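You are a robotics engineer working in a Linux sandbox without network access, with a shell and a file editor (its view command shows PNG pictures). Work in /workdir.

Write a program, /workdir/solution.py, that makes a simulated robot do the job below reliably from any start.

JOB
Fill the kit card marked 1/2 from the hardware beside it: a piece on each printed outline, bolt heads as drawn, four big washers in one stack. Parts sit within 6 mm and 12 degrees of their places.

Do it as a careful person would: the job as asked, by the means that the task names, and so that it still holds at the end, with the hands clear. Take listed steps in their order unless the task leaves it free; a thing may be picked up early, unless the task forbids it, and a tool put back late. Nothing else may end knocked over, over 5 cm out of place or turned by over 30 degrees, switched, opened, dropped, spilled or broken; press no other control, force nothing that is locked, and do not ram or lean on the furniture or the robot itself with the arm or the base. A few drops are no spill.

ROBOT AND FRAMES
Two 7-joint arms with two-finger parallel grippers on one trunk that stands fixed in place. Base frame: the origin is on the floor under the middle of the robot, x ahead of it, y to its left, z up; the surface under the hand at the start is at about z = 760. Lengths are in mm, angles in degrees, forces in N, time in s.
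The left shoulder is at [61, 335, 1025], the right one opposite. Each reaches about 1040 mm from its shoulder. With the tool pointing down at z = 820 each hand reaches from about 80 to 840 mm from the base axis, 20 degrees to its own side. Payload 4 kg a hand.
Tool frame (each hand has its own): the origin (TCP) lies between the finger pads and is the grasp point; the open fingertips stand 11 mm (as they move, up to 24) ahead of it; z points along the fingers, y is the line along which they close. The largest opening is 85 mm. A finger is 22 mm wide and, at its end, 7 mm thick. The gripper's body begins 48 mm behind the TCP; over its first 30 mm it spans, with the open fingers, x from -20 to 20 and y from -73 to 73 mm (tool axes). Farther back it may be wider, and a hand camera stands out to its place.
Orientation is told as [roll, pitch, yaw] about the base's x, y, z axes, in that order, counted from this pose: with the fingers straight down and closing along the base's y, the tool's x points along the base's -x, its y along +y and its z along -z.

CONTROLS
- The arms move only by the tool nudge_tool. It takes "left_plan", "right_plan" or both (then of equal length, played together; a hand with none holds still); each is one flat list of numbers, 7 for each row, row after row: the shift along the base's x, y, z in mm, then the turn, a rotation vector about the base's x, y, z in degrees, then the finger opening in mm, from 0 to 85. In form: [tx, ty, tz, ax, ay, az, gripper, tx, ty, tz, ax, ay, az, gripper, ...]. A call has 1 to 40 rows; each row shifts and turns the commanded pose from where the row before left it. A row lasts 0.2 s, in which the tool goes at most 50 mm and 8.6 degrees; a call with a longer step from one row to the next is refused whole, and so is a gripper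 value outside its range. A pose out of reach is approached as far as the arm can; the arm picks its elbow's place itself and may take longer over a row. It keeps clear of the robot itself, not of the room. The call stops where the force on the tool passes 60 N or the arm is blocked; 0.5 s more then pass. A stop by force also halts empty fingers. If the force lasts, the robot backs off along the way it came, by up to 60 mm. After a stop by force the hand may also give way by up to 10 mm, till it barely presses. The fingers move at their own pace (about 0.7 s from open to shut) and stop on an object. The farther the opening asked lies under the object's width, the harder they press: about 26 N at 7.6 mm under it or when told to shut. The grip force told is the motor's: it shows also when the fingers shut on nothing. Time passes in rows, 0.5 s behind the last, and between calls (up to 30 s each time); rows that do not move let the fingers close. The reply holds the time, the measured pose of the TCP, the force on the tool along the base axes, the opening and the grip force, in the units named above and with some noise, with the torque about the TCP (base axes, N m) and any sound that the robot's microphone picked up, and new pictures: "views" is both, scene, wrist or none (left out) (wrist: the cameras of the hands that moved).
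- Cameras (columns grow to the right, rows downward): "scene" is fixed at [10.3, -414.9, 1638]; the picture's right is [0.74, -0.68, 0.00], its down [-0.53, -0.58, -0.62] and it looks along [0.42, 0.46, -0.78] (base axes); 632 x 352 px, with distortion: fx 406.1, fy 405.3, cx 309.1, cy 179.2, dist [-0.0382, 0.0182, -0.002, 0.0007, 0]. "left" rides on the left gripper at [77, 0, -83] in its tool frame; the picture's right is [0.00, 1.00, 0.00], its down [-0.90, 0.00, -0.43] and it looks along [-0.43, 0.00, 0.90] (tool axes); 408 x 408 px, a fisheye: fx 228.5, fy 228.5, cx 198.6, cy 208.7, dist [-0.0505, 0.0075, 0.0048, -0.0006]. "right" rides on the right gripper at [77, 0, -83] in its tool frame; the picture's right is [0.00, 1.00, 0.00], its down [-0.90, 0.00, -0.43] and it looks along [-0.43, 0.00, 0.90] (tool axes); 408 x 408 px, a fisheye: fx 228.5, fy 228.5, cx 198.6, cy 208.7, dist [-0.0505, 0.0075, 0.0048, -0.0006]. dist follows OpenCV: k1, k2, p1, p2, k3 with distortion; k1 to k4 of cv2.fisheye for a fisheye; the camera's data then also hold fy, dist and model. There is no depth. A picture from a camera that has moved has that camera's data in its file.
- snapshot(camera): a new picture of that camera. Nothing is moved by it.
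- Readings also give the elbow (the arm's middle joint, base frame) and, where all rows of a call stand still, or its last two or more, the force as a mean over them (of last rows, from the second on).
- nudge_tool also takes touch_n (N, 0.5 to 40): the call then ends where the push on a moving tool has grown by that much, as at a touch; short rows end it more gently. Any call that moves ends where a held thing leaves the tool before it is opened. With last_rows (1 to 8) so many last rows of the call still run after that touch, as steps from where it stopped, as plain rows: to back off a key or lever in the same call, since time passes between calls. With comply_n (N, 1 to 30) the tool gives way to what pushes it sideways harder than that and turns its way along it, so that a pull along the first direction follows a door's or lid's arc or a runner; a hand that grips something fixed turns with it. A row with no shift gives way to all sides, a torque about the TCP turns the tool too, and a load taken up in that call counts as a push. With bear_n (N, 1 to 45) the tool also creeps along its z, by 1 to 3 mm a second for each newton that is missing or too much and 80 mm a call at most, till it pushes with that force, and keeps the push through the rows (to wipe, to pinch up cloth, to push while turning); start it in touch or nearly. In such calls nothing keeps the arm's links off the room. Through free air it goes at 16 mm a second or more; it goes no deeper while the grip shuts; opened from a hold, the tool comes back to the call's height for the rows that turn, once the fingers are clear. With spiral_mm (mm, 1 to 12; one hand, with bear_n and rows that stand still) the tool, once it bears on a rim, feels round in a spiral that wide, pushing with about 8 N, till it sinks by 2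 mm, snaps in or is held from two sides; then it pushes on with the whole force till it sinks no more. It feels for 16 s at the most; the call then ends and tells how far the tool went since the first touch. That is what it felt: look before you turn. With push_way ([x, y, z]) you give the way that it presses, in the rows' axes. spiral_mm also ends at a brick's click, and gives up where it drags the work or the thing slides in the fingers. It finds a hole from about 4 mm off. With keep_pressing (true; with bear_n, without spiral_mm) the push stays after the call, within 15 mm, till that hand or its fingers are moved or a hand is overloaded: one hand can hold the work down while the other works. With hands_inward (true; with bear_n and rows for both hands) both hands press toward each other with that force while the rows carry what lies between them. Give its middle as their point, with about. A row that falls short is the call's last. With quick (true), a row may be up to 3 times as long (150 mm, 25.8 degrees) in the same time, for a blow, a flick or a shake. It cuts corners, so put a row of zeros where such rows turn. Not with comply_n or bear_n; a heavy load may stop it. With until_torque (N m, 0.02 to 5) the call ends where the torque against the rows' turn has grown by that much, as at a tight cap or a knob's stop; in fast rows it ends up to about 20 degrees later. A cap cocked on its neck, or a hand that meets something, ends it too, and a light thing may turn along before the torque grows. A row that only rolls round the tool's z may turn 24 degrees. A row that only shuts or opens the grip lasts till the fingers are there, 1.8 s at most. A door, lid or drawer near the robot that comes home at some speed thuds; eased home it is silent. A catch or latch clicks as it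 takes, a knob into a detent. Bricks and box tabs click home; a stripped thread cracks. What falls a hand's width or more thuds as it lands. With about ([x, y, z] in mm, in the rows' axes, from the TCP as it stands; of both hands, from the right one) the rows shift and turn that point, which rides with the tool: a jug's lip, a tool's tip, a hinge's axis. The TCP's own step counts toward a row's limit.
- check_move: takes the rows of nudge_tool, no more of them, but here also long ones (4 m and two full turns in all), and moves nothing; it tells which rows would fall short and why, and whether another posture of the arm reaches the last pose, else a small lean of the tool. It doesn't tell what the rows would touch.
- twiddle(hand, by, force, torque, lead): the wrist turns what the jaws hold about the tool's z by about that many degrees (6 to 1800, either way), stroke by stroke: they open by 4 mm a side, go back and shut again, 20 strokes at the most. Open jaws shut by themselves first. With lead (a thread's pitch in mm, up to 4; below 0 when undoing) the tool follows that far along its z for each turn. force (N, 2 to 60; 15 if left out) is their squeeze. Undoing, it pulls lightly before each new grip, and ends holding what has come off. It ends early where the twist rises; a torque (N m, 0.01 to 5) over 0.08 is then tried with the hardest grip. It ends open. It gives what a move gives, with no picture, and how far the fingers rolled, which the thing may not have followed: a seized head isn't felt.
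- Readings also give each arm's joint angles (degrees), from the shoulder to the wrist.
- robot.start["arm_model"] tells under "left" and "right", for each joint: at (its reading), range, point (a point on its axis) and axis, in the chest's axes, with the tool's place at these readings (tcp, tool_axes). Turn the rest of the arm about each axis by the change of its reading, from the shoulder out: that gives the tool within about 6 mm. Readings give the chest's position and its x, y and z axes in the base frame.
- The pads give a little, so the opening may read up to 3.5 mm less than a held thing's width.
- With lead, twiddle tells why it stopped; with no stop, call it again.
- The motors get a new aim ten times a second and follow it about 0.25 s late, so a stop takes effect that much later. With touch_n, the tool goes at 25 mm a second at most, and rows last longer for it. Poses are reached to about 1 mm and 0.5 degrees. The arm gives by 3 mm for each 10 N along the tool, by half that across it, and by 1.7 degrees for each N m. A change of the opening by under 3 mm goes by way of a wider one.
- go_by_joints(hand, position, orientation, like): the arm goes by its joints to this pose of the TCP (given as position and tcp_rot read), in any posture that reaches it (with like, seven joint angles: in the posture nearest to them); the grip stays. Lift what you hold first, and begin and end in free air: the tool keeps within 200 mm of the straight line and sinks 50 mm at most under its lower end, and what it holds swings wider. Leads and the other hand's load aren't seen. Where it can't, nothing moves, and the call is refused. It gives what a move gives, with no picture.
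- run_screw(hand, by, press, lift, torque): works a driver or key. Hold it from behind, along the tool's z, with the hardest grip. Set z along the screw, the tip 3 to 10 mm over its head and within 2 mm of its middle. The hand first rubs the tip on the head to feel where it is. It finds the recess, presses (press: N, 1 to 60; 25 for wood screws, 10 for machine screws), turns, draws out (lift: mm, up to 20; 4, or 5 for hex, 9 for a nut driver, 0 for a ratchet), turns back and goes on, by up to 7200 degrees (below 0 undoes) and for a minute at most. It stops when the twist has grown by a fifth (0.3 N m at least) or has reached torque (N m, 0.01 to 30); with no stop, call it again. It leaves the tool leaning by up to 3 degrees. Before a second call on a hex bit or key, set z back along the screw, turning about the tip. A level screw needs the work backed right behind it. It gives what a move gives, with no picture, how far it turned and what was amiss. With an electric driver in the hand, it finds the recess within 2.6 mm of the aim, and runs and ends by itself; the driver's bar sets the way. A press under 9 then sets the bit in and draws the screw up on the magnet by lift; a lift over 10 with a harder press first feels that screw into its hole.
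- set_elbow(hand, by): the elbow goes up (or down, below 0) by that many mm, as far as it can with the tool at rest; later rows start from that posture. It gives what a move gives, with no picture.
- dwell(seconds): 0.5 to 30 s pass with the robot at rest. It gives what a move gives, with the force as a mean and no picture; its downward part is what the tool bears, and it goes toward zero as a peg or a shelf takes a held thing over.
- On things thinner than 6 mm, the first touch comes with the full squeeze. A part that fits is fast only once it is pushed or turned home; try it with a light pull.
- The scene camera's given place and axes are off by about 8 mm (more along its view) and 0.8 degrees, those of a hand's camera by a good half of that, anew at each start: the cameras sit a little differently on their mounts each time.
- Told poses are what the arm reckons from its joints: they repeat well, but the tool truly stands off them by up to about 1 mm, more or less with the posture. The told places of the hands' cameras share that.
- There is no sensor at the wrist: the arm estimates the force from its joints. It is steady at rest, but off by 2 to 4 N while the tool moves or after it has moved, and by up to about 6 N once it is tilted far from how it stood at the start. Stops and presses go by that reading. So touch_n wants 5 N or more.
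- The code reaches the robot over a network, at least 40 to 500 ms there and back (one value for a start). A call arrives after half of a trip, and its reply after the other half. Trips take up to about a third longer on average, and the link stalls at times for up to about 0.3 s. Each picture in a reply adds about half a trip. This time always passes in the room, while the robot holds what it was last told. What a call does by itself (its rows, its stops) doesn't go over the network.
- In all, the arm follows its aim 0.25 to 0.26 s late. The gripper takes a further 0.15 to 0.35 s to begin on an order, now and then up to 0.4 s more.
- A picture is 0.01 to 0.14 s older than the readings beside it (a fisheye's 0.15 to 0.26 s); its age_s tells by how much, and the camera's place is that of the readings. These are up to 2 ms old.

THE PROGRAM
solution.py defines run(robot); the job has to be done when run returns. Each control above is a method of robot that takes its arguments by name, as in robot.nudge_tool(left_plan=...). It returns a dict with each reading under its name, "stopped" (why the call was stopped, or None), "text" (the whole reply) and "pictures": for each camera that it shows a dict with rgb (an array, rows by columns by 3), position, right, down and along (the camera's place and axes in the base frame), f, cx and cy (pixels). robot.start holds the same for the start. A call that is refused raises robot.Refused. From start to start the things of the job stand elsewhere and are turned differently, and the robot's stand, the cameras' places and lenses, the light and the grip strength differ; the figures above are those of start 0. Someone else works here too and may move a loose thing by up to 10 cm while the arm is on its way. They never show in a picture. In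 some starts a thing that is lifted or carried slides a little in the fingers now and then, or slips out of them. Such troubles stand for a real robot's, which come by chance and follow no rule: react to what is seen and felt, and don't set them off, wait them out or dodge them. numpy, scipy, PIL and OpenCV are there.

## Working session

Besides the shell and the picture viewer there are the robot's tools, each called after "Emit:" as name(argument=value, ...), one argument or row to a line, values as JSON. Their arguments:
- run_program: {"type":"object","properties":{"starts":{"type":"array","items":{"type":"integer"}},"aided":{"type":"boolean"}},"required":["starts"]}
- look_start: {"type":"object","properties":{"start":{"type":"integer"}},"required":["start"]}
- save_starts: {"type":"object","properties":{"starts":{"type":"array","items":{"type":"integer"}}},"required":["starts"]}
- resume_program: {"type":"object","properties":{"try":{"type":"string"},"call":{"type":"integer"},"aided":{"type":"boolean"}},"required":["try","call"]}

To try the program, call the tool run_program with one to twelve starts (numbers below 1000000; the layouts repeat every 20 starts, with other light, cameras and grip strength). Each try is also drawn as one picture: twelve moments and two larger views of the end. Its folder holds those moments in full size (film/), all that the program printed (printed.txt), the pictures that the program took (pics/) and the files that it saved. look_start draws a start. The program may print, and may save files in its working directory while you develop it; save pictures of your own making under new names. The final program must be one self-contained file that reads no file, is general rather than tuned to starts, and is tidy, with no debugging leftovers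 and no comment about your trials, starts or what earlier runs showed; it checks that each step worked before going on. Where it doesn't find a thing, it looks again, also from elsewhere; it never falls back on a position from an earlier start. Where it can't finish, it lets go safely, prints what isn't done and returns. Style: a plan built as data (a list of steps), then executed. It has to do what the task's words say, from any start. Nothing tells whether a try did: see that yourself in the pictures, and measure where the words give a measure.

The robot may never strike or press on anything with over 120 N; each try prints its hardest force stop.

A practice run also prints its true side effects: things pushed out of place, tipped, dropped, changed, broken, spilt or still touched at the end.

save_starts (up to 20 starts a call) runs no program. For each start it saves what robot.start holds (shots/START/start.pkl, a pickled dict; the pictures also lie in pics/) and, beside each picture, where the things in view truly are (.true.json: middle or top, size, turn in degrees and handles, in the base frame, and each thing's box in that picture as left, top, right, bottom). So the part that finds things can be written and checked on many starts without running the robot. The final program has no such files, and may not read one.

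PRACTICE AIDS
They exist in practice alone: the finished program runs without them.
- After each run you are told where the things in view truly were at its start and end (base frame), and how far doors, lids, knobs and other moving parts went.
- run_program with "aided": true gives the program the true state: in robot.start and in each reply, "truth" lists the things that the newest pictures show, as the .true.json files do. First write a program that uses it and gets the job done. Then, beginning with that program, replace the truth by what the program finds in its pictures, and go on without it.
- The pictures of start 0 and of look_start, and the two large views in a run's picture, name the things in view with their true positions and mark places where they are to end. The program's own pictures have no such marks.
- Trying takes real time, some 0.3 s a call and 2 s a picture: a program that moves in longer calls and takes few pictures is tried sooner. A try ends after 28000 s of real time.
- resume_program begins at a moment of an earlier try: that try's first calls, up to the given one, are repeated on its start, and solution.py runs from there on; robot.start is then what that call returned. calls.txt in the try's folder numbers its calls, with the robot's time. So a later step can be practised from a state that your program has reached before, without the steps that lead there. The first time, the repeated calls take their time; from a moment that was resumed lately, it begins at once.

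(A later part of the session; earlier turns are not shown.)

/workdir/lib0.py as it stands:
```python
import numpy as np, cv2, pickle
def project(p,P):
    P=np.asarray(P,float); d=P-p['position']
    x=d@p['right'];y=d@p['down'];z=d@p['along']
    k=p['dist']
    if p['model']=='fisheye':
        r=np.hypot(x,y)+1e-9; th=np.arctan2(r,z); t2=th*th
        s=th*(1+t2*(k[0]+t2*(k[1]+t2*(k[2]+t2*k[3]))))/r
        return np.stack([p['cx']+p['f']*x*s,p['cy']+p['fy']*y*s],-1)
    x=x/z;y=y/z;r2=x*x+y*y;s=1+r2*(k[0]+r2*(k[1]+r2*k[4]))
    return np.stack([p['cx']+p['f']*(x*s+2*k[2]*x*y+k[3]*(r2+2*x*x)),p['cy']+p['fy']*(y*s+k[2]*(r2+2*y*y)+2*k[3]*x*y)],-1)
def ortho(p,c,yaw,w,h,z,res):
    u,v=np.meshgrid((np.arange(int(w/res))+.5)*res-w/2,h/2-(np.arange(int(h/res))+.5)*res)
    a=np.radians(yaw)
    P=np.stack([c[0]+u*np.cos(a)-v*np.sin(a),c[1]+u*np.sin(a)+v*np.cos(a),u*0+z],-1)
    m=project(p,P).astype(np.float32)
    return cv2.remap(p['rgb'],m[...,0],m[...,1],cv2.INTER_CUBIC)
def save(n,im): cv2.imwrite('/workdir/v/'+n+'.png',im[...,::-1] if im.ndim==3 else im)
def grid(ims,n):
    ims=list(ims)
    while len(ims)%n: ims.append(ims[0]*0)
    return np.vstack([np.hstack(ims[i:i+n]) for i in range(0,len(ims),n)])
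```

View /workdir/v/a.png

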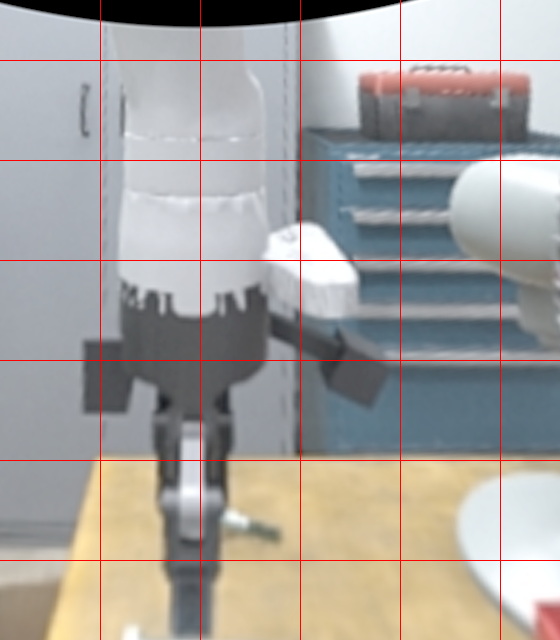

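```bash
cd /workdir; cat > solution.py <<'E'
import numpy as np, pickle, itertools
from collections import namedtuple
from scipy.spatial.transform import Rotation as Rot
Pose=namedtuple('Pose','at yaw roll pitch',defaults=(0.,0.))
SH={'left':np.array([60,330,1025.]),'right':np.array([60,-330,1025.])}
def wrap(a,p=360): return (a+p/2)%p-p/2
def turn(p): return Rot.from_euler('xyz',[p.roll,p.pitch,p.yaw],degrees=True)
def unit(a): return np.array([np.cos(np.radians(a)),np.sin(np.radians(a))])
SLOTS=[('thick pivot bolt',-24,63,0),('thick pivot bolt',-24,29,0),('handle bolt',-51,-8,0)]+[('stubby bolt',u,-54,90) for u in(-93,-64,-35,-6)]+[('big lock nut',43,-62,0),('big lock nut',85,-62,0)]+[('big washer',87,-2,0)]*4
K={'thick pivot bolt':(16,-6),'handle bolt':(12,-4.5),'stubby bolt':(12,1.5),'big lock nut':(24,0),'big washer':(30,0)}
def run(robot):
    log=[('start',robot.start)]; out=open('out.txt','w')
    try: job(robot,log,out)
    finally: pickle.dump(log,open('log.pkl','wb'))
def job(robot,log,out):
    class Arm:
        def __init__(s,h):
            s.h=h; r=robot.start; at=np.array(r[h+'_position']); j=r[h+'_joint angles'][6]
            y=s.bearing(at)+180+(-j if h=='left' else j)
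            s.aim=Pose(at,y+wrap(r[h+'_tcp_rot'][2]-y)); s.g=85
        def bearing(s,at): return np.degrees(np.arctan2(at[1]-SH[s.h][1],at[0]-60))
        def move(s,tag,*poses,g=None,look=False,step=45,rest=2,**k):
            if g is not None: s.g=g
            rows=[]; a=s.aim; h=s.h
            for b in poses:
                A=np.r_[a.at,a[1:]];B=np.r_[b.at,b[1:]]
                n=int(max(1,np.ceil(np.linalg.norm((B-A)[:3])/step),np.ceil(np.linalg.norm((B-A)[3:])/8.2)))
                w=np.r_[.5,np.ones(n-1),.5]/n; pa=a
                for t in np.cumsum(w):
                    c=A+(B-A)*t; pb=Pose(c[:3],*c[3:]); rows.append([*(pb.at-pa.at),*(turn(pb)*turn(pa).inv()).as_rotvec(degrees=True),s.g]); pa=pb
                a=pb
            rows+=[[0]*6+[s.g]]*rest
            for i in range(0,len(rows),40):
                r=robot.nudge_tool(**{h+'_plan':[float(x) for x in np.ravel(rows[i:i+40])]},views='wrist' if look and i+40>=len(rows) else 'none',**k)
            e=np.array(r[h+'_position'])-a.at; s.aim=a
            if r['stopped'] or np.linalg.norm(e)>3:
                q=r[h+'_tcp_rot']; s.aim=Pose(a.at+e,a.yaw+wrap(q[2]-a.yaw),q[0],q[1])
            print(len(log),tag,h,r['time_s'],a.at.round(0),round(a.yaw),'err',e.round(1),r.get(h+'_mean force',r[h+'_contact_force']),r[h+'_gripper_width'],r[h+'_gripper_force'],r[h+'_joint angles'][3::3],r['stopped'] or '',[(k,v) for k,v in r.items() if 'sound' in k or 'heard' in k] or '',file=out,flush=True)
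            log.append((tag,r)); return r
    arms={h:Arm(h) for h in SH}
    st={}
    def card(r):
        for t in r.get('truth',[]):
            if 'card' in t['name']: st['c']=np.array(t['centre'][:2]); st['y']=t['yaw']
    card(robot.start); c=st['c']
    def slotpose(sl): return st['c']+unit(st['y'])*sl[1]+unit(st['y']+90)*sl[2], st['y']+sl[3]
    def park(h): arms[h].move('park',Pose(np.array([360,SH[h][1]*1.2,1000.]),180))
    park('right')
    nw=0
    for h,sg in(('left',1),('right',-1)):
        arm=arms[h]
        for yaw,z,off in((180,920,-30),(100,850,15),(260,850,15)):
            card(arm.move('calib',Pose(np.r_[st['c']+unit(yaw)*-off+[-10,0],z],yaw),look=True))
        parts=[]
        for dy in(220,380):
            r=arm.move('survey',Pose(np.r_[c+[-40,sg*dy],930],180),look=True); card(r)
            for t in r['truth']:
                if t['name'] in K and not any(np.linalg.norm(np.subtract(t['centre'],q['centre']))<5 for q in parts): parts.append(t)
        slots=[s for s in SLOTS if (s[0][0] in 'th')==(h=='left')]
        slots.sort(key=lambda s: round(sg*(unit(st['y'])[1]*s[1])/5) if h=='right' else -slotpose(s)[0][0])
        for sl in slots:
            name=sl[0]; width,off=K[name]
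            cand=[t for t in parts if t['name']==name]
            if not cand: continue
            t=min(cand,key=lambda t:abs(t['centre'][1]-c[1])); parts.remove(t)
            def plan(t):
                xy,sy=slotpose(sl); py=t['yaw']; best=None
                if 'washer' in name: gs=[0,180]; ss=range(0,360,30); py=-90 if t['centre'][2]<775 else py
                elif 'nut' in name: gs=ss=range(0,360,60)
                else: gs=[0,180]; ss=[0]
                z0=761.5; z1=764.7
                if 'washer' in name: z0=max(760.3,t['foot_top_z'][0]-1.5); z1=763.5+3*nw
                for g,s,pitch in itertools.product(gs,ss,(0,-6,6,-12,12,-18,18)):
                    ps=[];cost=abs(pitch)*20
                    for p,y,z in((np.array(t['centre'][:2]),py,z0),(xy,sy+s,z1)):
                        tip=np.r_[p+unit(y)*off,z+11*abs(np.sin(np.radians(pitch)))]; b=arm.bearing(tip)+180; Y=b+wrap(y+g-b)
                        up=turn(Pose(0,Y,0,pitch)).apply([0,0,1]); ps.append(Pose(tip+24*up,Y,0,pitch))
                        d=np.linalg.norm(tip+333.5*up-SH[h]); cost+=1000*max(0,250-d,d-725)+3*max(0,abs(Y-b)-130)
                    cost+=abs(ps[0].yaw-ps[1].yaw)+.3*abs(ps[0].yaw-arm.aim.yaw)
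                    if best is None or cost<best[0]: best=(cost,*ps)
                return best[1:]
            def hov(p,z=832): return p._replace(at=np.r_[p.at[:2],z])
            a,b=plan(t)
            r=arm.move('hover '+name,hov(a),g=60,look=True); card(r)
            t=min([q for q in r['truth'] if q['name']==name] or [t],key=lambda q:np.linalg.norm(np.subtract(q['centre'],t['centre'])))
            a,b=plan(t)
            arm.move('pre',hov(a,822),g=width+16)
            arm.move('down',a,touch_n=10,step=5,rest=1)
            arm.move('shut',g=0,rest=1)
            arm.move('lift '+name,hov(a),step=20,look=True)
            r=arm.move('carry '+name,hov(b),look=True); c0=st['c']; card(r)
            b=b._replace(at=b.at+np.r_[st['c']-c0,0])
            arm.move('pre',hov(b,b.at[2]+15),rest=0)
            arm.move('set',b,touch_n=8,step=3,rest=1)
            arm.move('open',g=width+7,rest=1)
            arm.move('up',hov(b),step=20,rest=0)
            r=arm.move('check '+name,g=70,rest=1,look=True); card(r)
            xy,sy=slotpose(sl)
            for q in r['truth']:
                if q['name']==name and np.linalg.norm(q['centre'][:2]-xy)<20: print('   RESULT',name,(q['centre'][:2]-xy).round(1),q['centre'][2],wrap(q['yaw']-sy,60 if 'nut' in name else 360),q['tilt'],file=out)
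        for yaw,z,off in((180,880,-20),(100,850,15),(260,850,15)):
            card(arm.move('final',Pose(np.r_[st['c']+unit(yaw)*-off+[-10,0],z],yaw),g=85,look=True))
        park(h)
E
cp solution.py aided1.py
```

```text
(no output)
```

Emit:
run_program(
  starts=[0,1,4],
  aided=true,
)

```text
start 0: the program ran to its end; ended at 358 s after 162 calls; force stops 0; side effects: none; picture: runs/005_start0/film.png
truly, at the start (base frame, mm): pivot hardware card middle [514.0, -2.0, 761.0], turned -86.0 degrees; thick pivot bolt middle [485.0, 175.0, 770.0], turned 3.0 degrees; thick pivot bolt middle [480.0, 235.0, 770.0], turned -2.0 degrees; handle bolt middle [477.0, 371.0, 768.0], turned -24.0 degrees; stubby bolt middle [403.0, -187.0, 768.0], turned -11.0 degrees; stubby bolt middle [451.0, -230.0, 768.0], turned 8.0 degrees; stubby bolt middle [408.0, -305.0, 768.0], turned 4.0 degrees; stubby bolt middle [470.0, -171.0, 768.0], turned 28.0 degrees; big lock nut middle [532.0, -242.0, 768.0], turned 164.0 degrees; big lock nut middle [495.0, -390.0, 768.0], turned 37.0 degrees; big washer middle [603.0, -187.0, 781.0], turned -91.0 degrees; big washer middle [603.0, -237.0, 781.0], turned -91.0 degrees; big washer middle [602.0, -287.0, 781.0], turned -91.0 degrees; big washer middle [602.0, -337.0, 781.0], turned -91.0 degrees; washer strip middle [602.0, -262.0, 770.0], turned -91.0 degrees; battery fan vanes middle [789.0, 292.0, 1025.0], turned to 0.0 degrees (shut 0.0, open 180.0)
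truly, at the end (base frame, mm): pivot hardware card middle [514.0, -2.0, 761.0], turned -86.0 degrees; thick pivot bolt middle [576.0, 26.0, 773.0], turned -86.0 degrees; thick pivot bolt middle [541.0, 23.0, 773.0], turned -86.0 degrees; handle bolt middle [503.0, 48.0, 770.0], turned -86.0 degrees; stubby bolt middle [456.0, 62.0, 770.0], turned 0.0 degrees; stubby bolt middle [458.0, 33.0, 770.0], turned 2.0 degrees; stubby bolt middle [460.0, 1.0, 770.0], turned 4.0 degrees; stubby bolt middle [454.0, 87.0, 770.0], turned 4.0 degrees; big lock nut middle [455.0, -49.0, 771.0], turned 154.0 degrees; big lock nut middle [458.0, -90.0, 771.0], turned 34.0 degrees; big washer middle [518.0, -88.0, 764.0], turned -86.0 degrees; big washer middle [518.0, -88.0, 767.0], turned -86.0 degrees; big washer middle [518.0, -89.0, 770.0], turned -86.0 degrees; big washer middle [518.0, -89.0, 773.0], turned -73.0 degrees; washer strip middle [602.0, -262.0, 770.0], turned -91.0 degrees; battery fan middle [762.0, 324.0, 959.0], turned 40.0 degrees
truly, parts that move: battery fan vanes turns from 0 (shut) to 180 (open) degrees: 0 at the start, 0 to 0 on the way, 0 at the end

start 1: the program ran to its end; ended at 391 s after 162 calls; force stops 0; side effects: none; picture: runs/005_start1/film.png
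truly, at the start (base frame, mm): pivot hardware card middle [427.0, -96.0, 761.0], turned 98.0 degrees; thick pivot bolt middle [435.0, 75.0, 770.0], turned 3.0 degrees; thick pivot bolt middle [399.0, 173.0, 770.0], turned 19.0 degrees; handle bolt middle [382.0, 296.0, 768.0], turned 171.0 degrees; stubby bolt middle [355.0, -287.0, 768.0], turned -11.0 degrees; stubby bolt middle [365.0, -339.0, 768.0], turned 17.0 degrees; stubby bolt middle [368.0, -392.0, 768.0], turned 16.0 degrees; stubby bolt middle [454.0, -327.0, 768.0], turned 13.0 degrees; big lock nut middle [484.0, -459.0, 768.0], turned -91.0 degrees; big lock nut middle [426.0, -379.0, 768.0], turned 19.0 degrees; big washer middle [545.0, -316.0, 781.0], turned -89.0 degrees; big washer middle [546.0, -366.0, 781.0], turned -89.0 degrees; big washer middle [547.0, -416.0, 781.0], turned -89.0 degrees; big washer middle [548.0, -466.0, 781.0], turned -89.0 degrees; battery fan vanes middle [739.0, 192.0, 1025.0], turned to 0.0 degrees (shut 0.0, open 180.0); small washer middle [615.0, -96.0, 765.0], turned 145.0 degrees
truly, at the end (base frame, mm): pivot hardware card middle [427.0, -96.0, 761.0], turned 98.0 degrees; thick pivot bolt middle [402.0, -123.0, 773.0], turned 98.0 degrees; thick pivot bolt middle [367.0, -128.0, 773.0], turned 98.0 degrees; handle bolt middle [442.0, -145.0, 770.0], turned 98.0 degrees; stubby bolt middle [482.0, -94.0, 770.0], turned -172.0 degrees; stubby bolt middle [492.0, -151.0, 770.0], turned -172.0 degrees; stubby bolt middle [497.0, -181.0, 770.0], turned -173.0 degrees; stubby bolt middle [487.0, -124.0, 770.0], turned -172.0 degrees; big lock nut middle [483.0, -44.0, 771.0], turned -82.0 degrees; big lock nut middle [476.0, -2.0, 771.0], turned 38.0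 degrees; big washer middle [418.0, -9.0, 764.0], turned -81.0 degrees; big washer middle [418.0, -9.0, 767.0], turned -81.0 degrees; big washer middle [418.0, -9.0, 770.0], turned -81.0 degrees; big washer middle [418.0, -8.0, 773.0], turned -81.0 degrees; washer strip middle [546.0, -391.0, 770.0], turned -89.0 degrees; battery fan middle [712.0, 224.0, 959.0], turned 40.0 degrees
truly, parts that move: battery fan vanes turns from 0 (shut) to 180 (open) degrees: 0 at the start, 0 to 0 on the way, 0 at the end

start 4: the program ran to its end; ended at 342 s after 162 calls; force stops 0; side effects: none; picture: runs/005_start4/film.png
truly, at the start (base frame, mm): pivot hardware card middle [339.0, -113.0, 761.0], turned -91.0 degrees; thick pivot bolt middle [335.0, 75.0, 770.0], turned 3.0 degrees; thick pivot bolt middle [330.0, 135.0, 770.0], turned -2.0 degrees; handle bolt middle [341.0, 235.0, 768.0], turned 160.0 degrees; stubby bolt middle [253.0, -272.0, 768.0], turned -20.0 degrees; stubby bolt middle [275.0, -338.0, 768.0], turned 5.0 degrees; stubby bolt middle [283.0, -408.0, 768.0], turned -3.0 degrees; stubby bolt middle [329.0, -276.0, 768.0], turned 20.0 degrees; big lock nut middle [355.0, -347.0, 768.0], turned 153.0 degrees; big lock nut middle [245.0, -470.0, 768.0], turned 38.0 degrees; big washer middle [453.0, -312.0, 781.0], turned -87.0 degrees; big washer middle [455.0, -362.0, 781.0], turned -87.0 degrees; big washer middle [458.0, -412.0, 781.0], turned -87.0 degrees; big washer middle [460.0, -462.0, 781.0], turned -87.0 degrees; battery fan vanes middle [639.0, 192.0, 1025.0], turned to 0.0 degrees (shut 0.0, open 180.0); thin long bolt middle [643.0, -571.0, 815.0], turned 109.0 degrees
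truly, at the end (base frame, mm): pivot hardware card middle [339.0, -113.0, 761.0], turned -91.0 degrees; thick pivot bolt middle [405.0, -91.0, 773.0], turned -91.0 degrees; thick pivot bolt middle [368.0, -90.0, 773.0], turned -91.0 degrees; handle bolt middle [332.0, -63.0, 770.0], turned -91.0 degrees; stubby bolt middle [287.0, -16.0, 770.0], turned -3.0 degrees; stubby bolt middle [286.0, -77.0, 770.0], turned -1.0 degrees; stubby bolt middle [286.0, -105.0, 770.0], turned -1.0 degrees; stubby bolt middle [286.0, -48.0, 770.0], turned -1.0 degrees; big lock nut middle [276.0, -155.0, 771.0], turned 149.0 degrees; big lock nut middle [276.0, -196.0, 771.0], turned 29.0 degrees; big washer middle [448.0, -312.0, 781.0], turned -86.0 degrees; big washer middle [335.0, -199.0, 764.0], turned -91.0 degrees; big washer middle [334.0, -199.0, 767.0], turned -91.0 degrees; big washer middle [335.0, -200.0, 770.0], turned -108.0 degrees; washer strip middle [456.0, -387.0, 770.0], turned -87.0 degrees; battery fan middle [612.0, 224.0, 959.0], turned 40.0 degrees
truly, parts that move: battery fan vanes turns from 0 (shut) to 180 (open) degrees: 0 at the start, 0 to 0 on the way, 0 at the end
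```

```bash
cd /workdir; for s in 0 1 4; do echo == $s; grep -E "RESULT|stopped" runs/005_start$s/out.txt | cut -c1-150 | sed 's/stopped in row/SIR/; s/RESULT//'; done; sed -n '8,17p;44,56p' runs/005_start0/out.txt | cut -c1-130
```

```text
== 0
    thick pivot bolt [ 0.8 -0.3] 773.0 0.0 2
    thick pivot bolt [-0.3 -1. ] 773.0 0.0 2
    handle bolt [ 0.5 -0.3] 770.0 0.0 2
    stubby bolt [ 0.4 -0. ] 770.0 0.0 6
    stubby bolt [0.3 0.9] 770.0 0.0 6
    stubby bolt [0.3 0.9] 770.0 0.0 6
    stubby bolt [0.3 0.8] 770.0 0.0 6
    big lock nut [-0.2  0.2] 771.0 0.0 0
    big lock nut [-0.1  1.1] 771.0 0.0 0
    big washer [0.9 0.9] 764.0 0.0 0
    big washer [-0.1  0.9] 764.0 0.0 0
    big washer [-0.1  0.9] 767.0 0.0 0
144 set right 317.0 [518. -89. 788.] 94 err [0.5 0.4 3.9] [0.5, -1.4, 1.0] 30.4 25.4 [89.9, -122.5] SIR 6 (right hand): the force on the to
    big washer [0.9 0.9] 764.0 0.0 0
    big washer [0.9 0.9] 767.0 0.0 0
    big washer [ 0.9 -0.1] 770.0 0.0 0
155 set right 337.3 [518. -89. 788.] 94 err [0.  0.1 7.4] [-0.7, 0.2, 1.6] 29.9 26.1 [90.3, -121.7] SIR 6 (right hand): the force on the to
    big washer [-0.1  0.9] 764.0 0.0 0
    big washer [-0.1  0.9] 767.0 0.0 0
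    big washer [-0.1 -0.1] 770.0 0.0 0
    big washer [-0.1 -0.1] 773.0 13.0 0
== 1
    handle bolt [-0.   0.4] 770.0 0.0 2
    thick pivot bolt [0.4 0.8] 773.0 0.0 2
    thick pivot bolt [-1.   0.5] 773.0 0.0 2
    big lock nut [-0.6  1.2] 771.0 0.0 0
    big washer [1.1 0.6] 764.0 -179.0 0
    big washer [1.1 0.6] 764.0 -179.0 0
    big washer [1.1 0.6] 767.0 -180.0 0
89 set right 215.2 [417. -10. 788.] 278 err [0.4 1.  3.5] [-0.4, -0.7, 2.3] 30.4 35.8 [98.3, 52.0] SIR 6 (right hand): the force on the too
    big washer [1.1 0.6] 764.0 -179.0 0
    big washer [1.1 0.6] 767.0 -179.0 0
    big washer [1.1 0.6] 770.0 -180.0 0
100 set right 238.0 [417. -10. 788.] 278 err [ 0.4 -0.   6.7] [-0.4, -0.2, 2.0] 30.4 35.1 [98.3, 51.3] SIR 6 (right hand): the force on the
    big washer [1.1 0.6] 764.0 -179.0 0
    big washer [1.1 0.6] 767.0 -179.0 0
    big washer [1.1 0.6] 770.0 -179.0 0
    big washer [1.1 1.6] 773.0 -179.0 0
    big lock nut [0.6 0.8] 771.0 0.0 0
    stubby bolt [0.7 0.4] 770.0 0.0 6
    stubby bolt [ 1.7 -1.9] 770.0 -1.0 6
    stubby bolt [ 2.6 -0.1] 770.0 -1.0 6
    stubby bolt [ 3.6 -0.4] 770.0 -1.0 6
== 4
    thick pivot bolt [ 0.6 -0.9] 773.0 0.0 2
    thick pivot bolt [-0.4 -0.5] 773.0 0.0 2
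    handle bolt [ 0.1 -1.1] 770.0 0.0 2
    stubby bolt [0.4 1.1] 770.0 0.0 6
    stubby bolt [-0.1  0.1] 770.0 0.0 6
    stubby bolt [0.4 0.1] 770.0 0.0 6
    stubby bolt [0.9 1.1] 770.0 0.0 6
    big lock nut [-0.3 -0.1] 771.0 0.0 0
    big lock nut [0.5 0.9] 771.0 0.0 0
119 lift big washer right 257.6 [ 453. -312.  832.] 93 err [  0.3  -0.4 -19.9] [-1.1, -0.1, 0.4] 0.0 31.5 [115.2, -80.5] SIR 3 (right hand)
    big washer [-0.5  1. ] 764.0 0.0 0
    big washer [-0.5  1. ] 764.0 0.0 0
    big washer [-1.5  1. ] 767.0 0.0 0
155 set right 322.0 [ 335. -200.  788.] 89 err [-0.8 -0.2  4.4] [-1.1, -0.1, 0.3] 29.5 40.8 [132.4, -100.3] SIR 6 (right hand): the force o
    big washer [-0.5  1. ] 764.0 0.0 0
    big washer [-1.5  1. ] 767.0 0.0 0
    big washer [-0.5 -0. ] 770.0 -17.0 0
8 pre left 30.6 [479. 175. 822.] 183 err [-0.3 -0.7 -0.4] [0.44, -0.66, 0.82] 32.4 0.0 [104.4, -12.8]  
9 down left 33.4 [479. 175. 786.] 183 err [-0.3 -0.1 -0.7] [-0.7, 1.6, 0.1] 32.4 0.0 [105.8, -11.7]  
10 shut left 34.8 [479. 175. 786.] 183 err [-0.3 -0.1 -0.6] [-0.47, 1.34, 0.42] 15.6 25.9 [105.8, -11.7]  
11 lift thick pivot bolt left 36.8 [479. 175. 832.] 183 err [ 0.5 -0.4 -0.7] [-0.98, 1.18, -2.61] 15.6 25.5 [104.0, -12.1]  
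12 carry thick pivot bolt left 40.5 [575.  32. 832.] 94 err [ 0.2  0.4 -0.6] [-1.46, 0.36, -1.29] 15.6 25.7 [69.5, 50.6]  
13 pre left 41.8 [575.  32. 804.] 94 err [ 0.  -0.5 -0.7] [-1.5, 1.1, -2.3] 15.6 25.4 [70.8, 50.2]  
14 set left 44.0 [575.  32. 789.] 94 err [ 0.  -0.  -0.7] [-1.2, 0.4, -1.9] 15.6 25.5 [71.4, 50.1]  
15 open left 45.5 [575.  32. 789.] 94 err [ 0.  -0.  -0.4] [-0.84, 1.27, -0.23] 23.2 0.0 [71.3, 50.1]  
16 up left 47.0 [575.  32. 832.] 94 err [-0.3  0.3 -0.1] [-0.9, 0.8, -0.3] 23.2 0.0 [69.6, 50.4]  
17 check thick pivot bolt left 48.8 [575.  32. 832.] 94 err [-0.4  0.4 -0.6] [-0.94, 0.78, 0.29] 70.4 0.0 [69.6, 50.4]  
41 final left 101.1 [507. -17. 850.] 100 err [ 1.4 -1.1 -0.5] [-0.81, -0.69, 0.52] 85.1 0.2 [75.7, 37.5]  
42 final left 106.6 [507.  13. 850.] 260 err [ 1.  -0.8 -0.8] [-0.66, 0.88, -1.15] 85.1 0.0 [81.4, -95.7]  
43 park left 110.1 [ 360.  396. 1000.] 180 err [ 0.5 -0.4 -0.8] [-0.93, 1.06, 0.0] 85.1 0.1 [112.7, 13.2]  
44 calib right 113.5 [474.  -2. 920.] 180 err [-0.6  0.1 -0.6] [-0.15, 0.85, 0.41] 85.1 0.0 [79.2, -58.5]  
45 calib right 117.0 [507. -17. 850.] 100 err [-0.   0.2 -0.6] [-1.43, 0.0, 0.53] 85.1 0.1 [80.8, -125.4]  
46 calib right 122.5 [507.  13. 850.] 260 err [ 0.2  0.2 -1. ] [-0.08, 1.06, 1.14] 85.1 0.0 [75.9, 11.1]  
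47 survey right 126.2 [ 474. -222.  930.] 180 err [-0.3 -0.1 -0.4] [-0.7, 0.51, 0.1] 85.1 0.0 [99.4, -37.5]  
48 survey right 128.5 [ 474. -382.  930.] 180 err [-0.3  0.1 -0.5] [-0.42, -0.04, 0.33] 85.1 0.1 [101.0, -15.5]  
49 hover stubby bolt right 131.2 [ 471. -170.  832.] 208 err [ 0.2  0.2 -0.6] [-0.61, 0.01, -0.57] 60.5 0.1 [103.4, -26.7]  
50 pre right 132.8 [ 471. -170.  822.] 208 err [-0.3 -0.  -0.4] [0.01, 0.2, -0.52] 28.1 0.0 [104.0, -27.4]  
51 down right 135.6 [ 471. -170.  786.] 208 err [-0.3  0.2 -1.4] [-0.5, -0.4, -0.1] 28.3 0.1 [105.5, -30.0]  
52 shut right 137.2 [ 471. -170.  786.] 208 err [-0.1  0.2 -1.2] [0.3, -0.69, -0.47] 12.0 26.1 [105.5, -30.0]  
53 lift stubby bolt right 139.1 [ 471. -170.  832.] 208 err [-0.5  0.3 -0.6] [0.75, 0.57, -0.37] 12.0 26.0 [103.5, -26.9]  
```

```bash
cd /workdir; grep -E "^119" runs/005_start4/out.txt; python3 -c "
from lib0 import *
for s in (0,1,4):
  L=pickle.load(open(f'runs/005_start{s}/log.pkl','rb')); last=None
  c=[t for t in L[0][1]['truth'] if 'card' in t['name']][0]['centre']
  for i,(tag,r) in enumerate(L):
    T=sorted((int(t['centre'][1]),int(t['centre'][0]),int(t['yaw'])) for t in r.get('truth',[]) if (t['name']=='stubby bolt' if s<4 else 'thick' in t['name']) and abs(t['centre'][1]-c[1])<120 and t['centre'][2]<780)
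    if T and T!=last: print(s,i,tag[:12],r['time_s'],T); last=T
"; sed -n '66,80p' runs/005_start0/out.txt | cut -c1-130
```

```text
119 lift big washer right 257.6 [ 453. -312.  832.] 93 err [  0.3  -0.4 -19.9] [-1.1, -0.1, 0.4] 0.0 31.5 [115.2, -80.5] stopped in row 3 (right hand): the held thing left the tool; the commanded pose is now the measured one 
0 56 set 145.4 [(87, 454, 4)]
0 67 set 167.2 [(59, 456, 4), (87, 454, 4)]
0 78 set 189.2 [(30, 458, 4), (59, 456, 4), (87, 454, 4)]
0 79 open 190.9 [(30, 458, 4), (62, 456, 0), (87, 454, 4)]
0 89 set 211.8 [(1, 460, 4), (30, 458, 4), (62, 456, 0), (87, 454, 4)]
0 90 open 213.8 [(1, 460, 4), (33, 458, 2), (62, 456, 0), (87, 454, 4)]
1 122 set 286.1 [(-94, 482, -172)]
1 133 set 311.4 [(-124, 487, -173), (-94, 482, -172)]
1 134 open 313.1 [(-125, 487, -173), (-94, 482, -172)]
1 144 set 339.4 [(-152, 492, -173), (-125, 487, -173), (-94, 482, -172)]
1 145 open 340.8 [(-152, 492, -173), (-124, 487, -172), (-94, 482, -172)]
1 155 set 367.3 [(-181, 497, -173), (-152, 492, -173), (-124, 487, -172), (-94, 482, -172)]
1 156 open 368.7 [(-181, 497, -173), (-151, 492, -172), (-124, 487, -172), (-94, 482, -172)]
4 14 set 42.5 [(-91, 403, -91)]
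4 25 set 64.7 [(-91, 403, -91), (-90, 368, -91)]
4 26 open 66.2 [(-91, 405, -91), (-90, 368, -91)]
62 down right 157.5 [ 404. -187.  786.] 169 err [ 0.   0.5 -1.2] [0.6, -1.4, 0.6] 28.1 0.0 [119.3, -67.2]  
63 shut right 159.1 [ 404. -187.  786.] 169 err [-0.1  0.4 -1.2] [0.56, -1.41, 0.58] 12.0 25.3 [119.3, -67.2]  
64 lift stubby bolt right 161.1 [ 404. -187.  832.] 169 err [ 0.3  0.9 -0.9] [-0.87, 0.14, -1.93] 12.0 26.1 [116.6, -61.3]  
65 carry stubby bolt right 163.8 [457.  58. 832.] 184 err [ 0.4  0.5 -1.1] [0.25, 0.85, -0.86] 12.0 26.1 [78.8, -62.6]  
66 pre right 165.0 [457.  58. 804.] 184 err [-0.6  0.3 -1.7] [-0.1, -1.0, 0.8] 12.0 26.2 [80.3, -63.5]  
67 set right 167.2 [457.  58. 789.] 184 err [ 0.2  0.4 -1.4] [0.5, 0.8, 0.6] 12.0 25.4 [80.7, -63.8]  
68 open right 168.6 [457.  58. 789.] 184 err [ 0.2  0.4 -1.2] [0.42, 1.07, 0.7] 19.6 0.1 [80.7, -63.8]  
69 up right 170.2 [457.  58. 832.] 184 err [ 0.2  0.7 -0.6] [-0.3, 0.5, 0.4] 19.6 0.1 [78.8, -62.7]  
70 check stubby bolt right 172.2 [457.  58. 832.] 184 err [ 0.2  0.7 -0.8] [-0.41, 0.25, 0.79] 70.4 0.0 [78.7, -62.7]  
   RESULT stubby bolt [0.3 0.9] 770.0 0.0 6
71 hover stubby bolt right 175.0 [ 452. -230.  832.] 188 err [ 0.   0.5 -0.6] [0.02, 0.81, 0.35] 60.5 0.1 [110.8, -38.4]  
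72 pre right 176.8 [ 452. -230.  822.] 188 err [-0.2  0.8 -0.7] [-0.23, -0.51, 0.43] 27.6 0.1 [111.4, -39.3]  
73 down right 179.5 [ 452. -230.  786.] 188 err [-0.3  0.5 -1. ] [0.6, 0.3, 0.7] 27.6 0.1 [113.0, -42.3]  
74 shut right 180.9 [ 452. -230.  786.] 188 err [-0.2  0.5 -0.7] [0.9, 0.36, 0.67] 12.0 25.9 [113.0, -42.3]  
75 lift stubby bolt right 183.0 [ 452. -230.  832.] 188 err [-0.1  0.7 -1.2] [0.39, -0.62, -0.08] 12.0 25.5 [110.8, -38.6]  
```

```bash
cd /workdir; python3 -c "
from lib0 import *
L=pickle.load(open('runs/005_start1/log.pkl','rb'))
ims=[]
for n in ['thick','stubby','nut','washer']:
  for k in ['hover','carry','check']:
    r=[r for t,r in L if t.startswith(k) and n in t][-1]
    ims.append(list(r['pictures'].values())[0]['rgb'])
save('a',grid([ims[i] for i in (0,3,6,9,1,4,7,10,2,5,8,11)],4))
"
```

```text
(no output)
```

View /workdir/v/a.png

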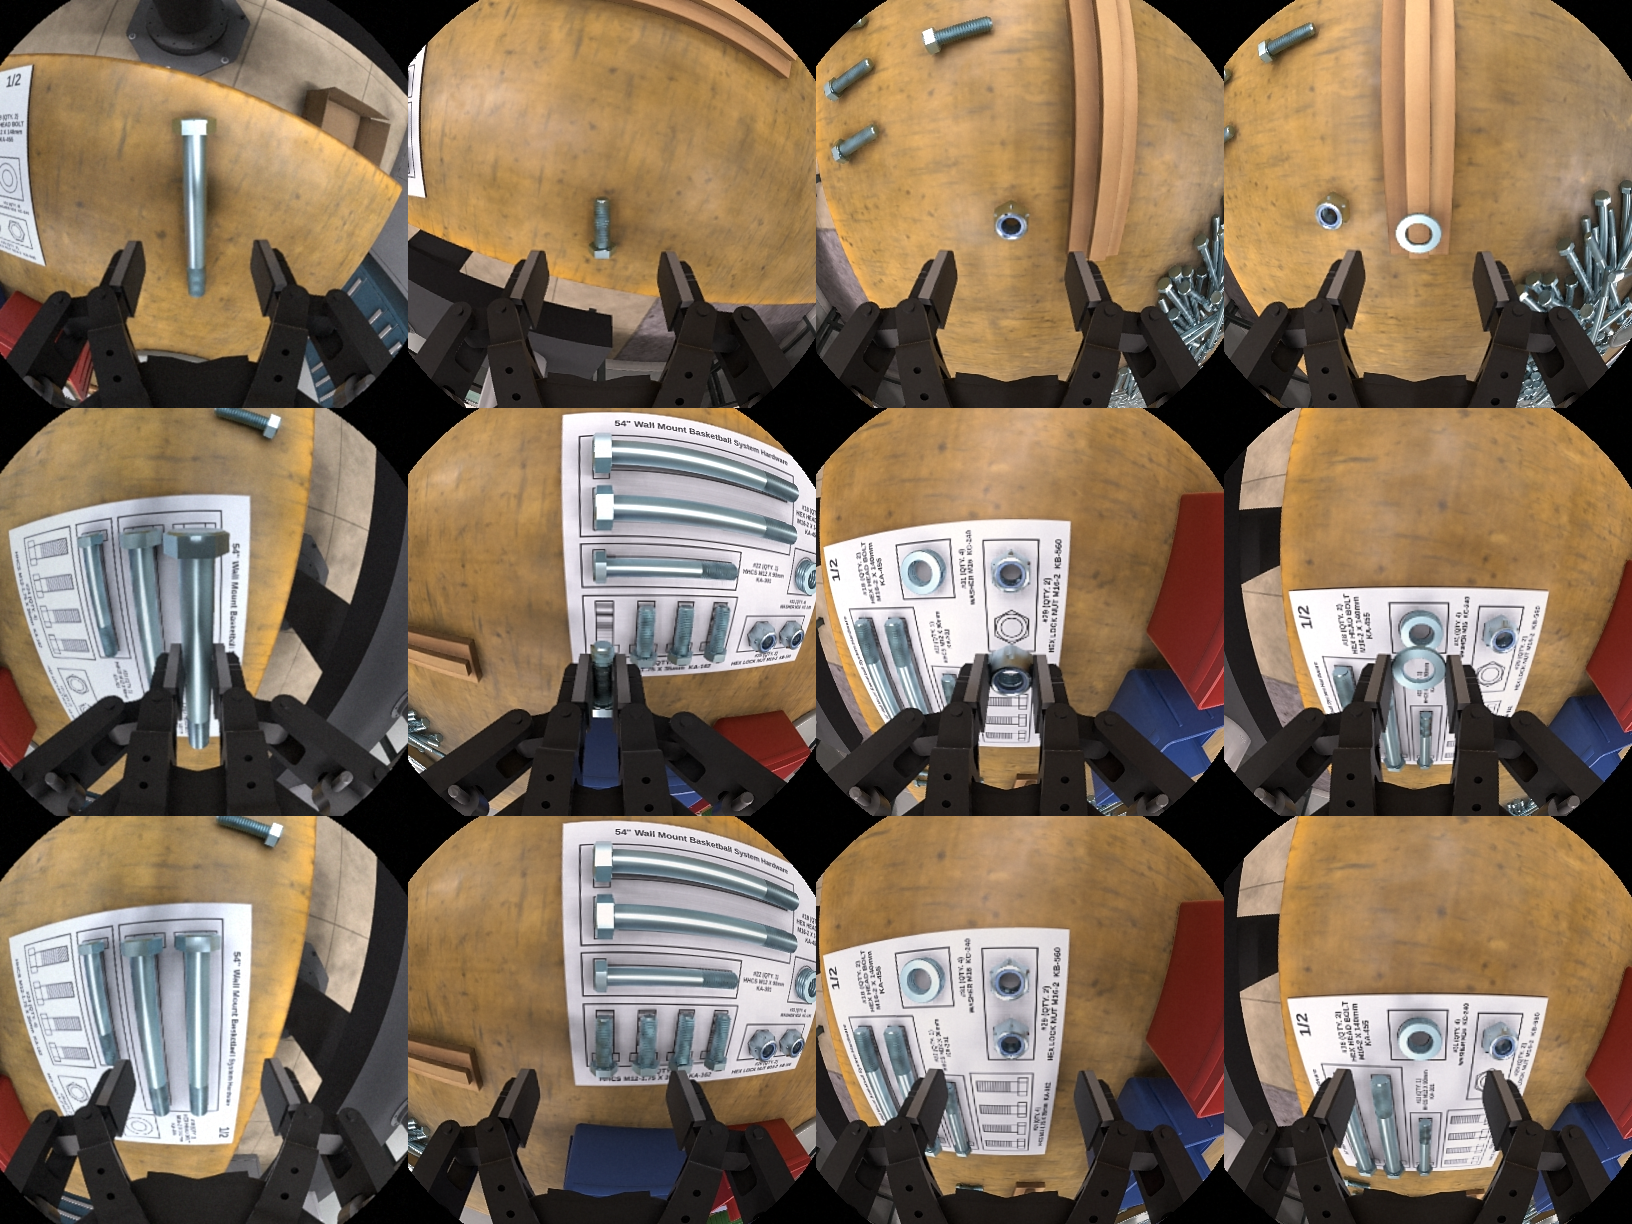

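```bash
cd /workdir; grep -E "^(148|149|15[0-6]) " runs/005_start1/out.txt | cut -c1-130; cat > solution.py <<'E'
def run(robot):
    def show(tag,r): print(tag,r['time_s'],r['right_gripper_width'],r['right_gripper_force'],sorted((int(t['centre'][1]),int(t['yaw'])) for t in r.get('truth',[]) if t['name']=='stubby bolt' and t['centre'][1]>-50))
    show('s',robot.start)
    for g in (4,8,12,16,20):
        show(g,robot.nudge_tool(right_plan=[0,0,0,0,0,0,g],views='none'))
    for seq in ([4],[16],[4],[8,12,16],[0],[16],[0],[19]):
        show(seq,robot.nudge_tool(right_plan=sum([[0,0,0,0,0,0,g] for g in seq],[]),views='none'))
E
```

```text
148 hover stubby bolt right 349.9 [ 369. -392.  832.] 196 err [ 0.9 -0.  -0.6] [-1.07, -0.78, 0.44] 60.7 0.0 [128.2, 37.4]  
149 pre right 351.7 [ 369. -392.  822.] 196 err [ 0.6  0.1 -1.1] [-0.66, -0.07, 0.44] 27.6 0.1 [128.8, 38.1]  
150 down right 354.5 [ 369. -392.  786.] 196 err [ 1.  -0.  -0.8] [-0.3, 0.0, 0.2] 27.6 0.1 [130.5, 40.2]  
151 shut right 356.1 [ 369. -392.  786.] 196 err [ 1.1 -0.  -0.6] [-0.09, -0.25, 0.4] 12.0 35.7 [130.5, 40.2]  
152 lift stubby bolt right 358.1 [ 369. -392.  832.] 196 err [ 0.9 -0.1 -0.9] [-0.38, -0.04, -0.06] 12.0 35.7 [128.3, 38.4]  
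153 carry stubby bolt right 363.8 [ 492. -181.  832.] 368 err [ 0.4 -0.9 -1. ] [-1.04, 0.22, 0.46] 12.0 35.8 [100.9, 144.5]  
154 pre right 365.1 [ 492. -181.  804.] 368 err [ 0.2 -0.7 -0.8] [-0.7, -0.1, 0.8] 12.0 36.2 [102.3, 142.7]  
155 set right 367.3 [ 492. -181.  789.] 368 err [ 0.6 -1.4 -0.6] [0.1, 0.4, 0.8] 12.0 35.9 [102.8, 141.8]  
156 open right 368.7 [ 492. -181.  789.] 368 err [ 0.6 -1.4 -0.7] [0.11, 0.28, 1.04] 19.1 0.0 [102.8, 141.8]  
```

Emit:
resume_program(
  try="runs/005_start0",
  call=78,
  aided=true,
)

```text
start 0: the program ran to its end; ended at 210 s after 13 calls; force stops 0; side effects: none; picture: runs/006_start0/film.png
truly, at the start (base frame, mm): pivot hardware card middle [514.0, -2.0, 761.0], turned -86.0 degrees; thick pivot bolt middle [485.0, 175.0, 770.0], turned 3.0 degrees; thick pivot bolt middle [480.0, 235.0, 770.0], turned -2.0 degrees; handle bolt middle [477.0, 371.0, 768.0], turned -24.0 degrees; stubby bolt middle [403.0, -187.0, 768.0], turned -11.0 degrees; stubby bolt middle [451.0, -230.0, 768.0], turned 8.0 degrees; stubby bolt middle [408.0, -305.0, 768.0], turned 4.0 degrees; stubby bolt middle [470.0, -171.0, 768.0], turned 28.0 degrees; big lock nut middle [532.0, -242.0, 768.0], turned 164.0 degrees; big lock nut middle [495.0, -390.0, 768.0], turned 37.0 degrees; big washer middle [603.0, -187.0, 781.0], turned -91.0 degrees; big washer middle [603.0, -237.0, 781.0], turned -91.0 degrees; big washer middle [602.0, -287.0, 781.0], turned -91.0 degrees; big washer middle [602.0, -337.0, 781.0], turned -91.0 degrees; washer strip middle [602.0, -262.0, 770.0], turned -91.0 degrees; battery fan vanes middle [789.0, 292.0, 1025.0], turned to 0.0 degrees (shut 0.0, open 180.0)
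truly, at the end (base frame, mm): pivot hardware card middle [514.0, -2.0, 761.0], turned -86.0 degrees; thick pivot bolt middle [576.0, 26.0, 773.0], turned -86.0 degrees; thick pivot bolt middle [541.0, 23.0, 773.0], turned -86.0 degrees; handle bolt middle [503.0, 48.0, 770.0], turned -86.0 degrees; stubby bolt middle [456.0, 62.0, 770.0], turned 0.0 degrees; stubby bolt middle [458.0, 30.0, 770.0], turned 4.0 degrees; stubby bolt middle [408.0, -305.0, 768.0], turned 4.0 degrees; stubby bolt middle [454.0, 87.0, 770.0], turned 4.0 degrees; big lock nut middle [532.0, -242.0, 768.0], turned 164.0 degrees; big lock nut middle [495.0, -390.0, 768.0], turned 37.0 degrees; big washer middle [603.0, -187.0, 781.0], turned -91.0 degrees; big washer middle [603.0, -237.0, 781.0], turned -91.0 degrees; big washer middle [602.0, -287.0, 781.0], turned -91.0 degrees; big washer middle [602.0, -337.0, 781.0], turned -91.0 degrees; small washer bin middle [740.0, -35.0, 805.0], turned 90.0 degrees; rusty small nut middle [725.0, 145.0, 769.0], turned 135.0 degrees
truly, parts that move: battery fan vanes turns from 0 (shut) to 180 (open) degrees: 0 at the start, 0 to 0 on the way, 0 at the end
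s 189.2 12.0 26.1 [(30, 4), (59, 4), (87, 4)]
4 190.2 12.0 26.4 [(30, 4), (59, 4), (87, 4)]
8 191.7 12.0 8.7 [(30, 4), (59, 4), (87, 4)]
12 193.3 12.4 0.1 [(30, 4), (62, 0), (87, 4)]
16 194.8 16.3 0.0 [(30, 4), (62, 0), (87, 4)]
20 196.3 20.5 0.1 [(30, 4), (62, 0), (87, 4)]
[4] 197.8 12.0 23.2 [(30, 4), (62, 0), (87, 4)]
[16] 199.5 15.6 0.1 [(30, 4), (62, 0), (87, 4)]
[4] 201.4 12.0 18.9 [(30, 4), (62, 0), (87, 4)]
[8, 12, 16] 203.6 15.6 0.0 [(30, 4), (62, 0), (87, 4)]
[0] 205.0 12.0 25.9 [(30, 4), (62, 0), (87, 4)]
[16] 206.7 16.3 0.0 [(30, 4), (62, 0), (87, 4)]
[0] 208.2 12.0 25.7 [(30, 4), (62, 0), (87, 4)]
[19] 209.6 19.6 0.0 [(30, 4), (62, 0), (87, 4)]
```

```bash
cd /workdir; cat > solution.py <<'E'
import numpy as np
def run(robot):
    st={'r':robot.start,'p':np.array(robot.start['right_position']),'yaw':robot.start['right_tcp_rot'][2]%360}
    def call(rows,**k):
        st['r']=robot.nudge_tool(right_plan=[float(x) for x in np.ravel(rows)],views='none',**k); return st['r']
    def go(p,yaw,g):
        d=np.array(p)-st['p']; dy=yaw-st['yaw']; n=int(max(2,np.linalg.norm(d)/25+1,abs(dy)/8+1))
        call([[*(d/n),0,0,dy/n,g]]*n); st['p']=np.array(p,float); st['yaw']=yaw
    def gauge():
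        return min([t for t in st['r']['truth'] if t['name']=='stubby bolt'],key=lambda t:t['centre'][1])
    go(st['p']+[0,0,45],st['yaw'],0); go([408,-270,832],184,0)
    st['r']=robot.snapshot(camera='right')
    S=lambda *gs:[[0,0,0,0,0,0,g] for g in gs]
    M=lambda *gs:[[0,0,.2*(-1)**i,0,0,0,g] for i,g in enumerate(gs)]
    tests=[('S19',[S(19)]),('S16',[S(16)]),('S22',[S(22)]),('S19x3',[S(19,19,19)]),('M19x6',[M(*[19]*6)]),('M16x6',[M(*[16]*6)]),('S8|S16',[S(8),S(16)]),('S8|S19',[S(8),S(19)]),('S8,16',[S(8,16)]),('S8|S12',[S(8),S(12)]),('S8.8|S15.5',[S(8.8),S(15.5)])]
    for name,seq in tests:
        t=gauge(); a=np.radians(t['yaw']); n=np.array([-np.sin(a),np.cos(a)]); u=np.array([np.cos(a),np.sin(a)])
        xy=np.array(t['centre'][:2])+n*23+u*3
        go([*xy,st['p'][2]],180+t['yaw'],0); go([*xy,786.5],180+t['yaw'],0)
        t0=st['r']['time_s']
        for rows in seq: r=call(rows)
        q=gauge(); print(name,round(r['time_s']-t0,1),r['right_gripper_width'],'reach',round((np.array(q['centre'][:2])-r['right_position'][:2])@n-6,1),q['yaw']-t['yaw'])
        call(S(0)); go(st['p']+[0,0,5],st['yaw'],0)
E
```

```text
(no output)
```

Emit:
resume_program(
  try="runs/005_start0",
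  call=78,
  aided=true,
)

```text
start 0: the program ran to its end; ended at 274 s after 62 calls; force stops 0; side effects: kc b35 is still touched; picture: runs/007_start0/film.png
truly, at the start (base frame, mm): pivot hardware card middle [514.0, -2.0, 761.0], turned -86.0 degrees; thick pivot bolt middle [485.0, 175.0, 770.0], turned 3.0 degrees; thick pivot bolt middle [480.0, 235.0, 770.0], turned -2.0 degrees; handle bolt middle [477.0, 371.0, 768.0], turned -24.0 degrees; stubby bolt middle [403.0, -187.0, 768.0], turned -11.0 degrees; stubby bolt middle [451.0, -230.0, 768.0], turned 8.0 degrees; stubby bolt middle [408.0, -305.0, 768.0], turned 4.0 degrees; stubby bolt middle [470.0, -171.0, 768.0], turned 28.0 degrees; big lock nut middle [532.0, -242.0, 768.0], turned 164.0 degrees; big lock nut middle [495.0, -390.0, 768.0], turned 37.0 degrees; big washer middle [603.0, -187.0, 781.0], turned -91.0 degrees; big washer middle [603.0, -237.0, 781.0], turned -91.0 degrees; big washer middle [602.0, -287.0, 781.0], turned -91.0 degrees; big washer middle [602.0, -337.0, 781.0], turned -91.0 degrees; washer strip middle [602.0, -262.0, 770.0], turned -91.0 degrees; battery fan vanes middle [789.0, 292.0, 1025.0], turned to 0.0 degrees (shut 0.0, open 180.0)
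truly, at the end (base frame, mm): pivot hardware card middle [514.0, -2.0, 761.0], turned -86.0 degrees; thick pivot bolt middle [576.0, 26.0, 773.0], turned -86.0 degrees; thick pivot bolt middle [541.0, 23.0, 773.0], turned -86.0 degrees; handle bolt middle [503.0, 48.0, 770.0], turned -86.0 degrees; stubby bolt middle [456.0, 59.0, 770.0], turned 4.0 degrees; stubby bolt middle [411.0, -344.0, 772.0], turned -4.0 degrees; stubby bolt middle [407.0, -369.0, 768.0], turned -4.0 degrees; stubby bolt middle [454.0, 87.0, 770.0], turned 4.0 degrees; big lock nut middle [532.0, -242.0, 768.0], turned 164.0 degrees; big lock nut middle [495.0, -390.0, 768.0], turned 37.0 degrees; big washer middle [603.0, -187.0, 781.0], turned -91.0 degrees; big washer middle [603.0, -237.0, 781.0], turned -91.0 degrees; washer strip middle [602.0, -262.0, 770.0], turned -91.0 degrees; thin long bolt middle [751.0, -490.0, 780.0], turned -42.0 degrees; battery fan middle [762.0, 324.0, 959.0], turned 40.0 degrees; battery fan vanes middle [789.0, 292.0, 1025.0], turned to 0.0 degrees (shut 0.0, open 180.0)
truly, parts that move: battery fan vanes turns from 0 (shut) to 180 (open) degrees: 0 at the start, 0 to 0 on the way, 0 at the end
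S19 1.7 19.6 reach -35.3 -1.0
S16 1.7 15.6 reach -34.1 -1.0
S22 1.4 21.6 reach -33.6 0.0
S19x3 1.6 18.9 reach -35.7 -1.0
M19x6 2.8 18.9 reach -36.0 -1.0
M16x6 2.2 15.6 reach -35.8 0.0
S8|S16 2.9 16.1 reach -32.8 -1.0
S8|S19 3.2 19.1 reach -35.8 -1.0
S8,16 1.5 15.6 reach -35.8 -1.0
S8|S12 3.2 12.0 reach -35.4 -1.0
S8.8|S15.5 2.8 15.2 reach -31.7 0.0
```

```bash
cd /workdir; python3 - <<'E'
s=open('solution.py').read()
a=s.index("    tests=["); b=s.index("    for name,seq")
s=s[:a]+"    tests=[('M19',[M(19),M(19)]),('M19x2',[M(19,19),M(19)]),('S9.5',[S(9.5)]),('S10.5',[S(10.5)]),('S11.3',[S(11.3)]),('S10|S15.5',[S(10),S(15.5)]),('S11|S15.5',[S(11),S(15.5)]),('S11|S18',[S(11),S(18)]),('ramp',[M(*range(5,18))]),('rampS',[S(*range(5,18))]),('twiddle',None),('twiddle',None)]\n"+s[b:]
s=s.replace("        for rows in seq: r=call(rows)\n","        if seq is None: r=st['r']=robot.twiddle(hand='right',by=6,force=5); st['yaw']=r['right_tcp_rot'][2]%360\n        for rows in seq or []: r=call(rows); print('   ',round(r['time_s']-t0,1),r['right_gripper_width'],r['right_gripper_force'],gauge()['centre'][1]-t['centre'][1],end=' | ')\n").replace("@n-6","@-n-6")
open('solution.py','w').write(s)
E
```

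```text
(no output)
```

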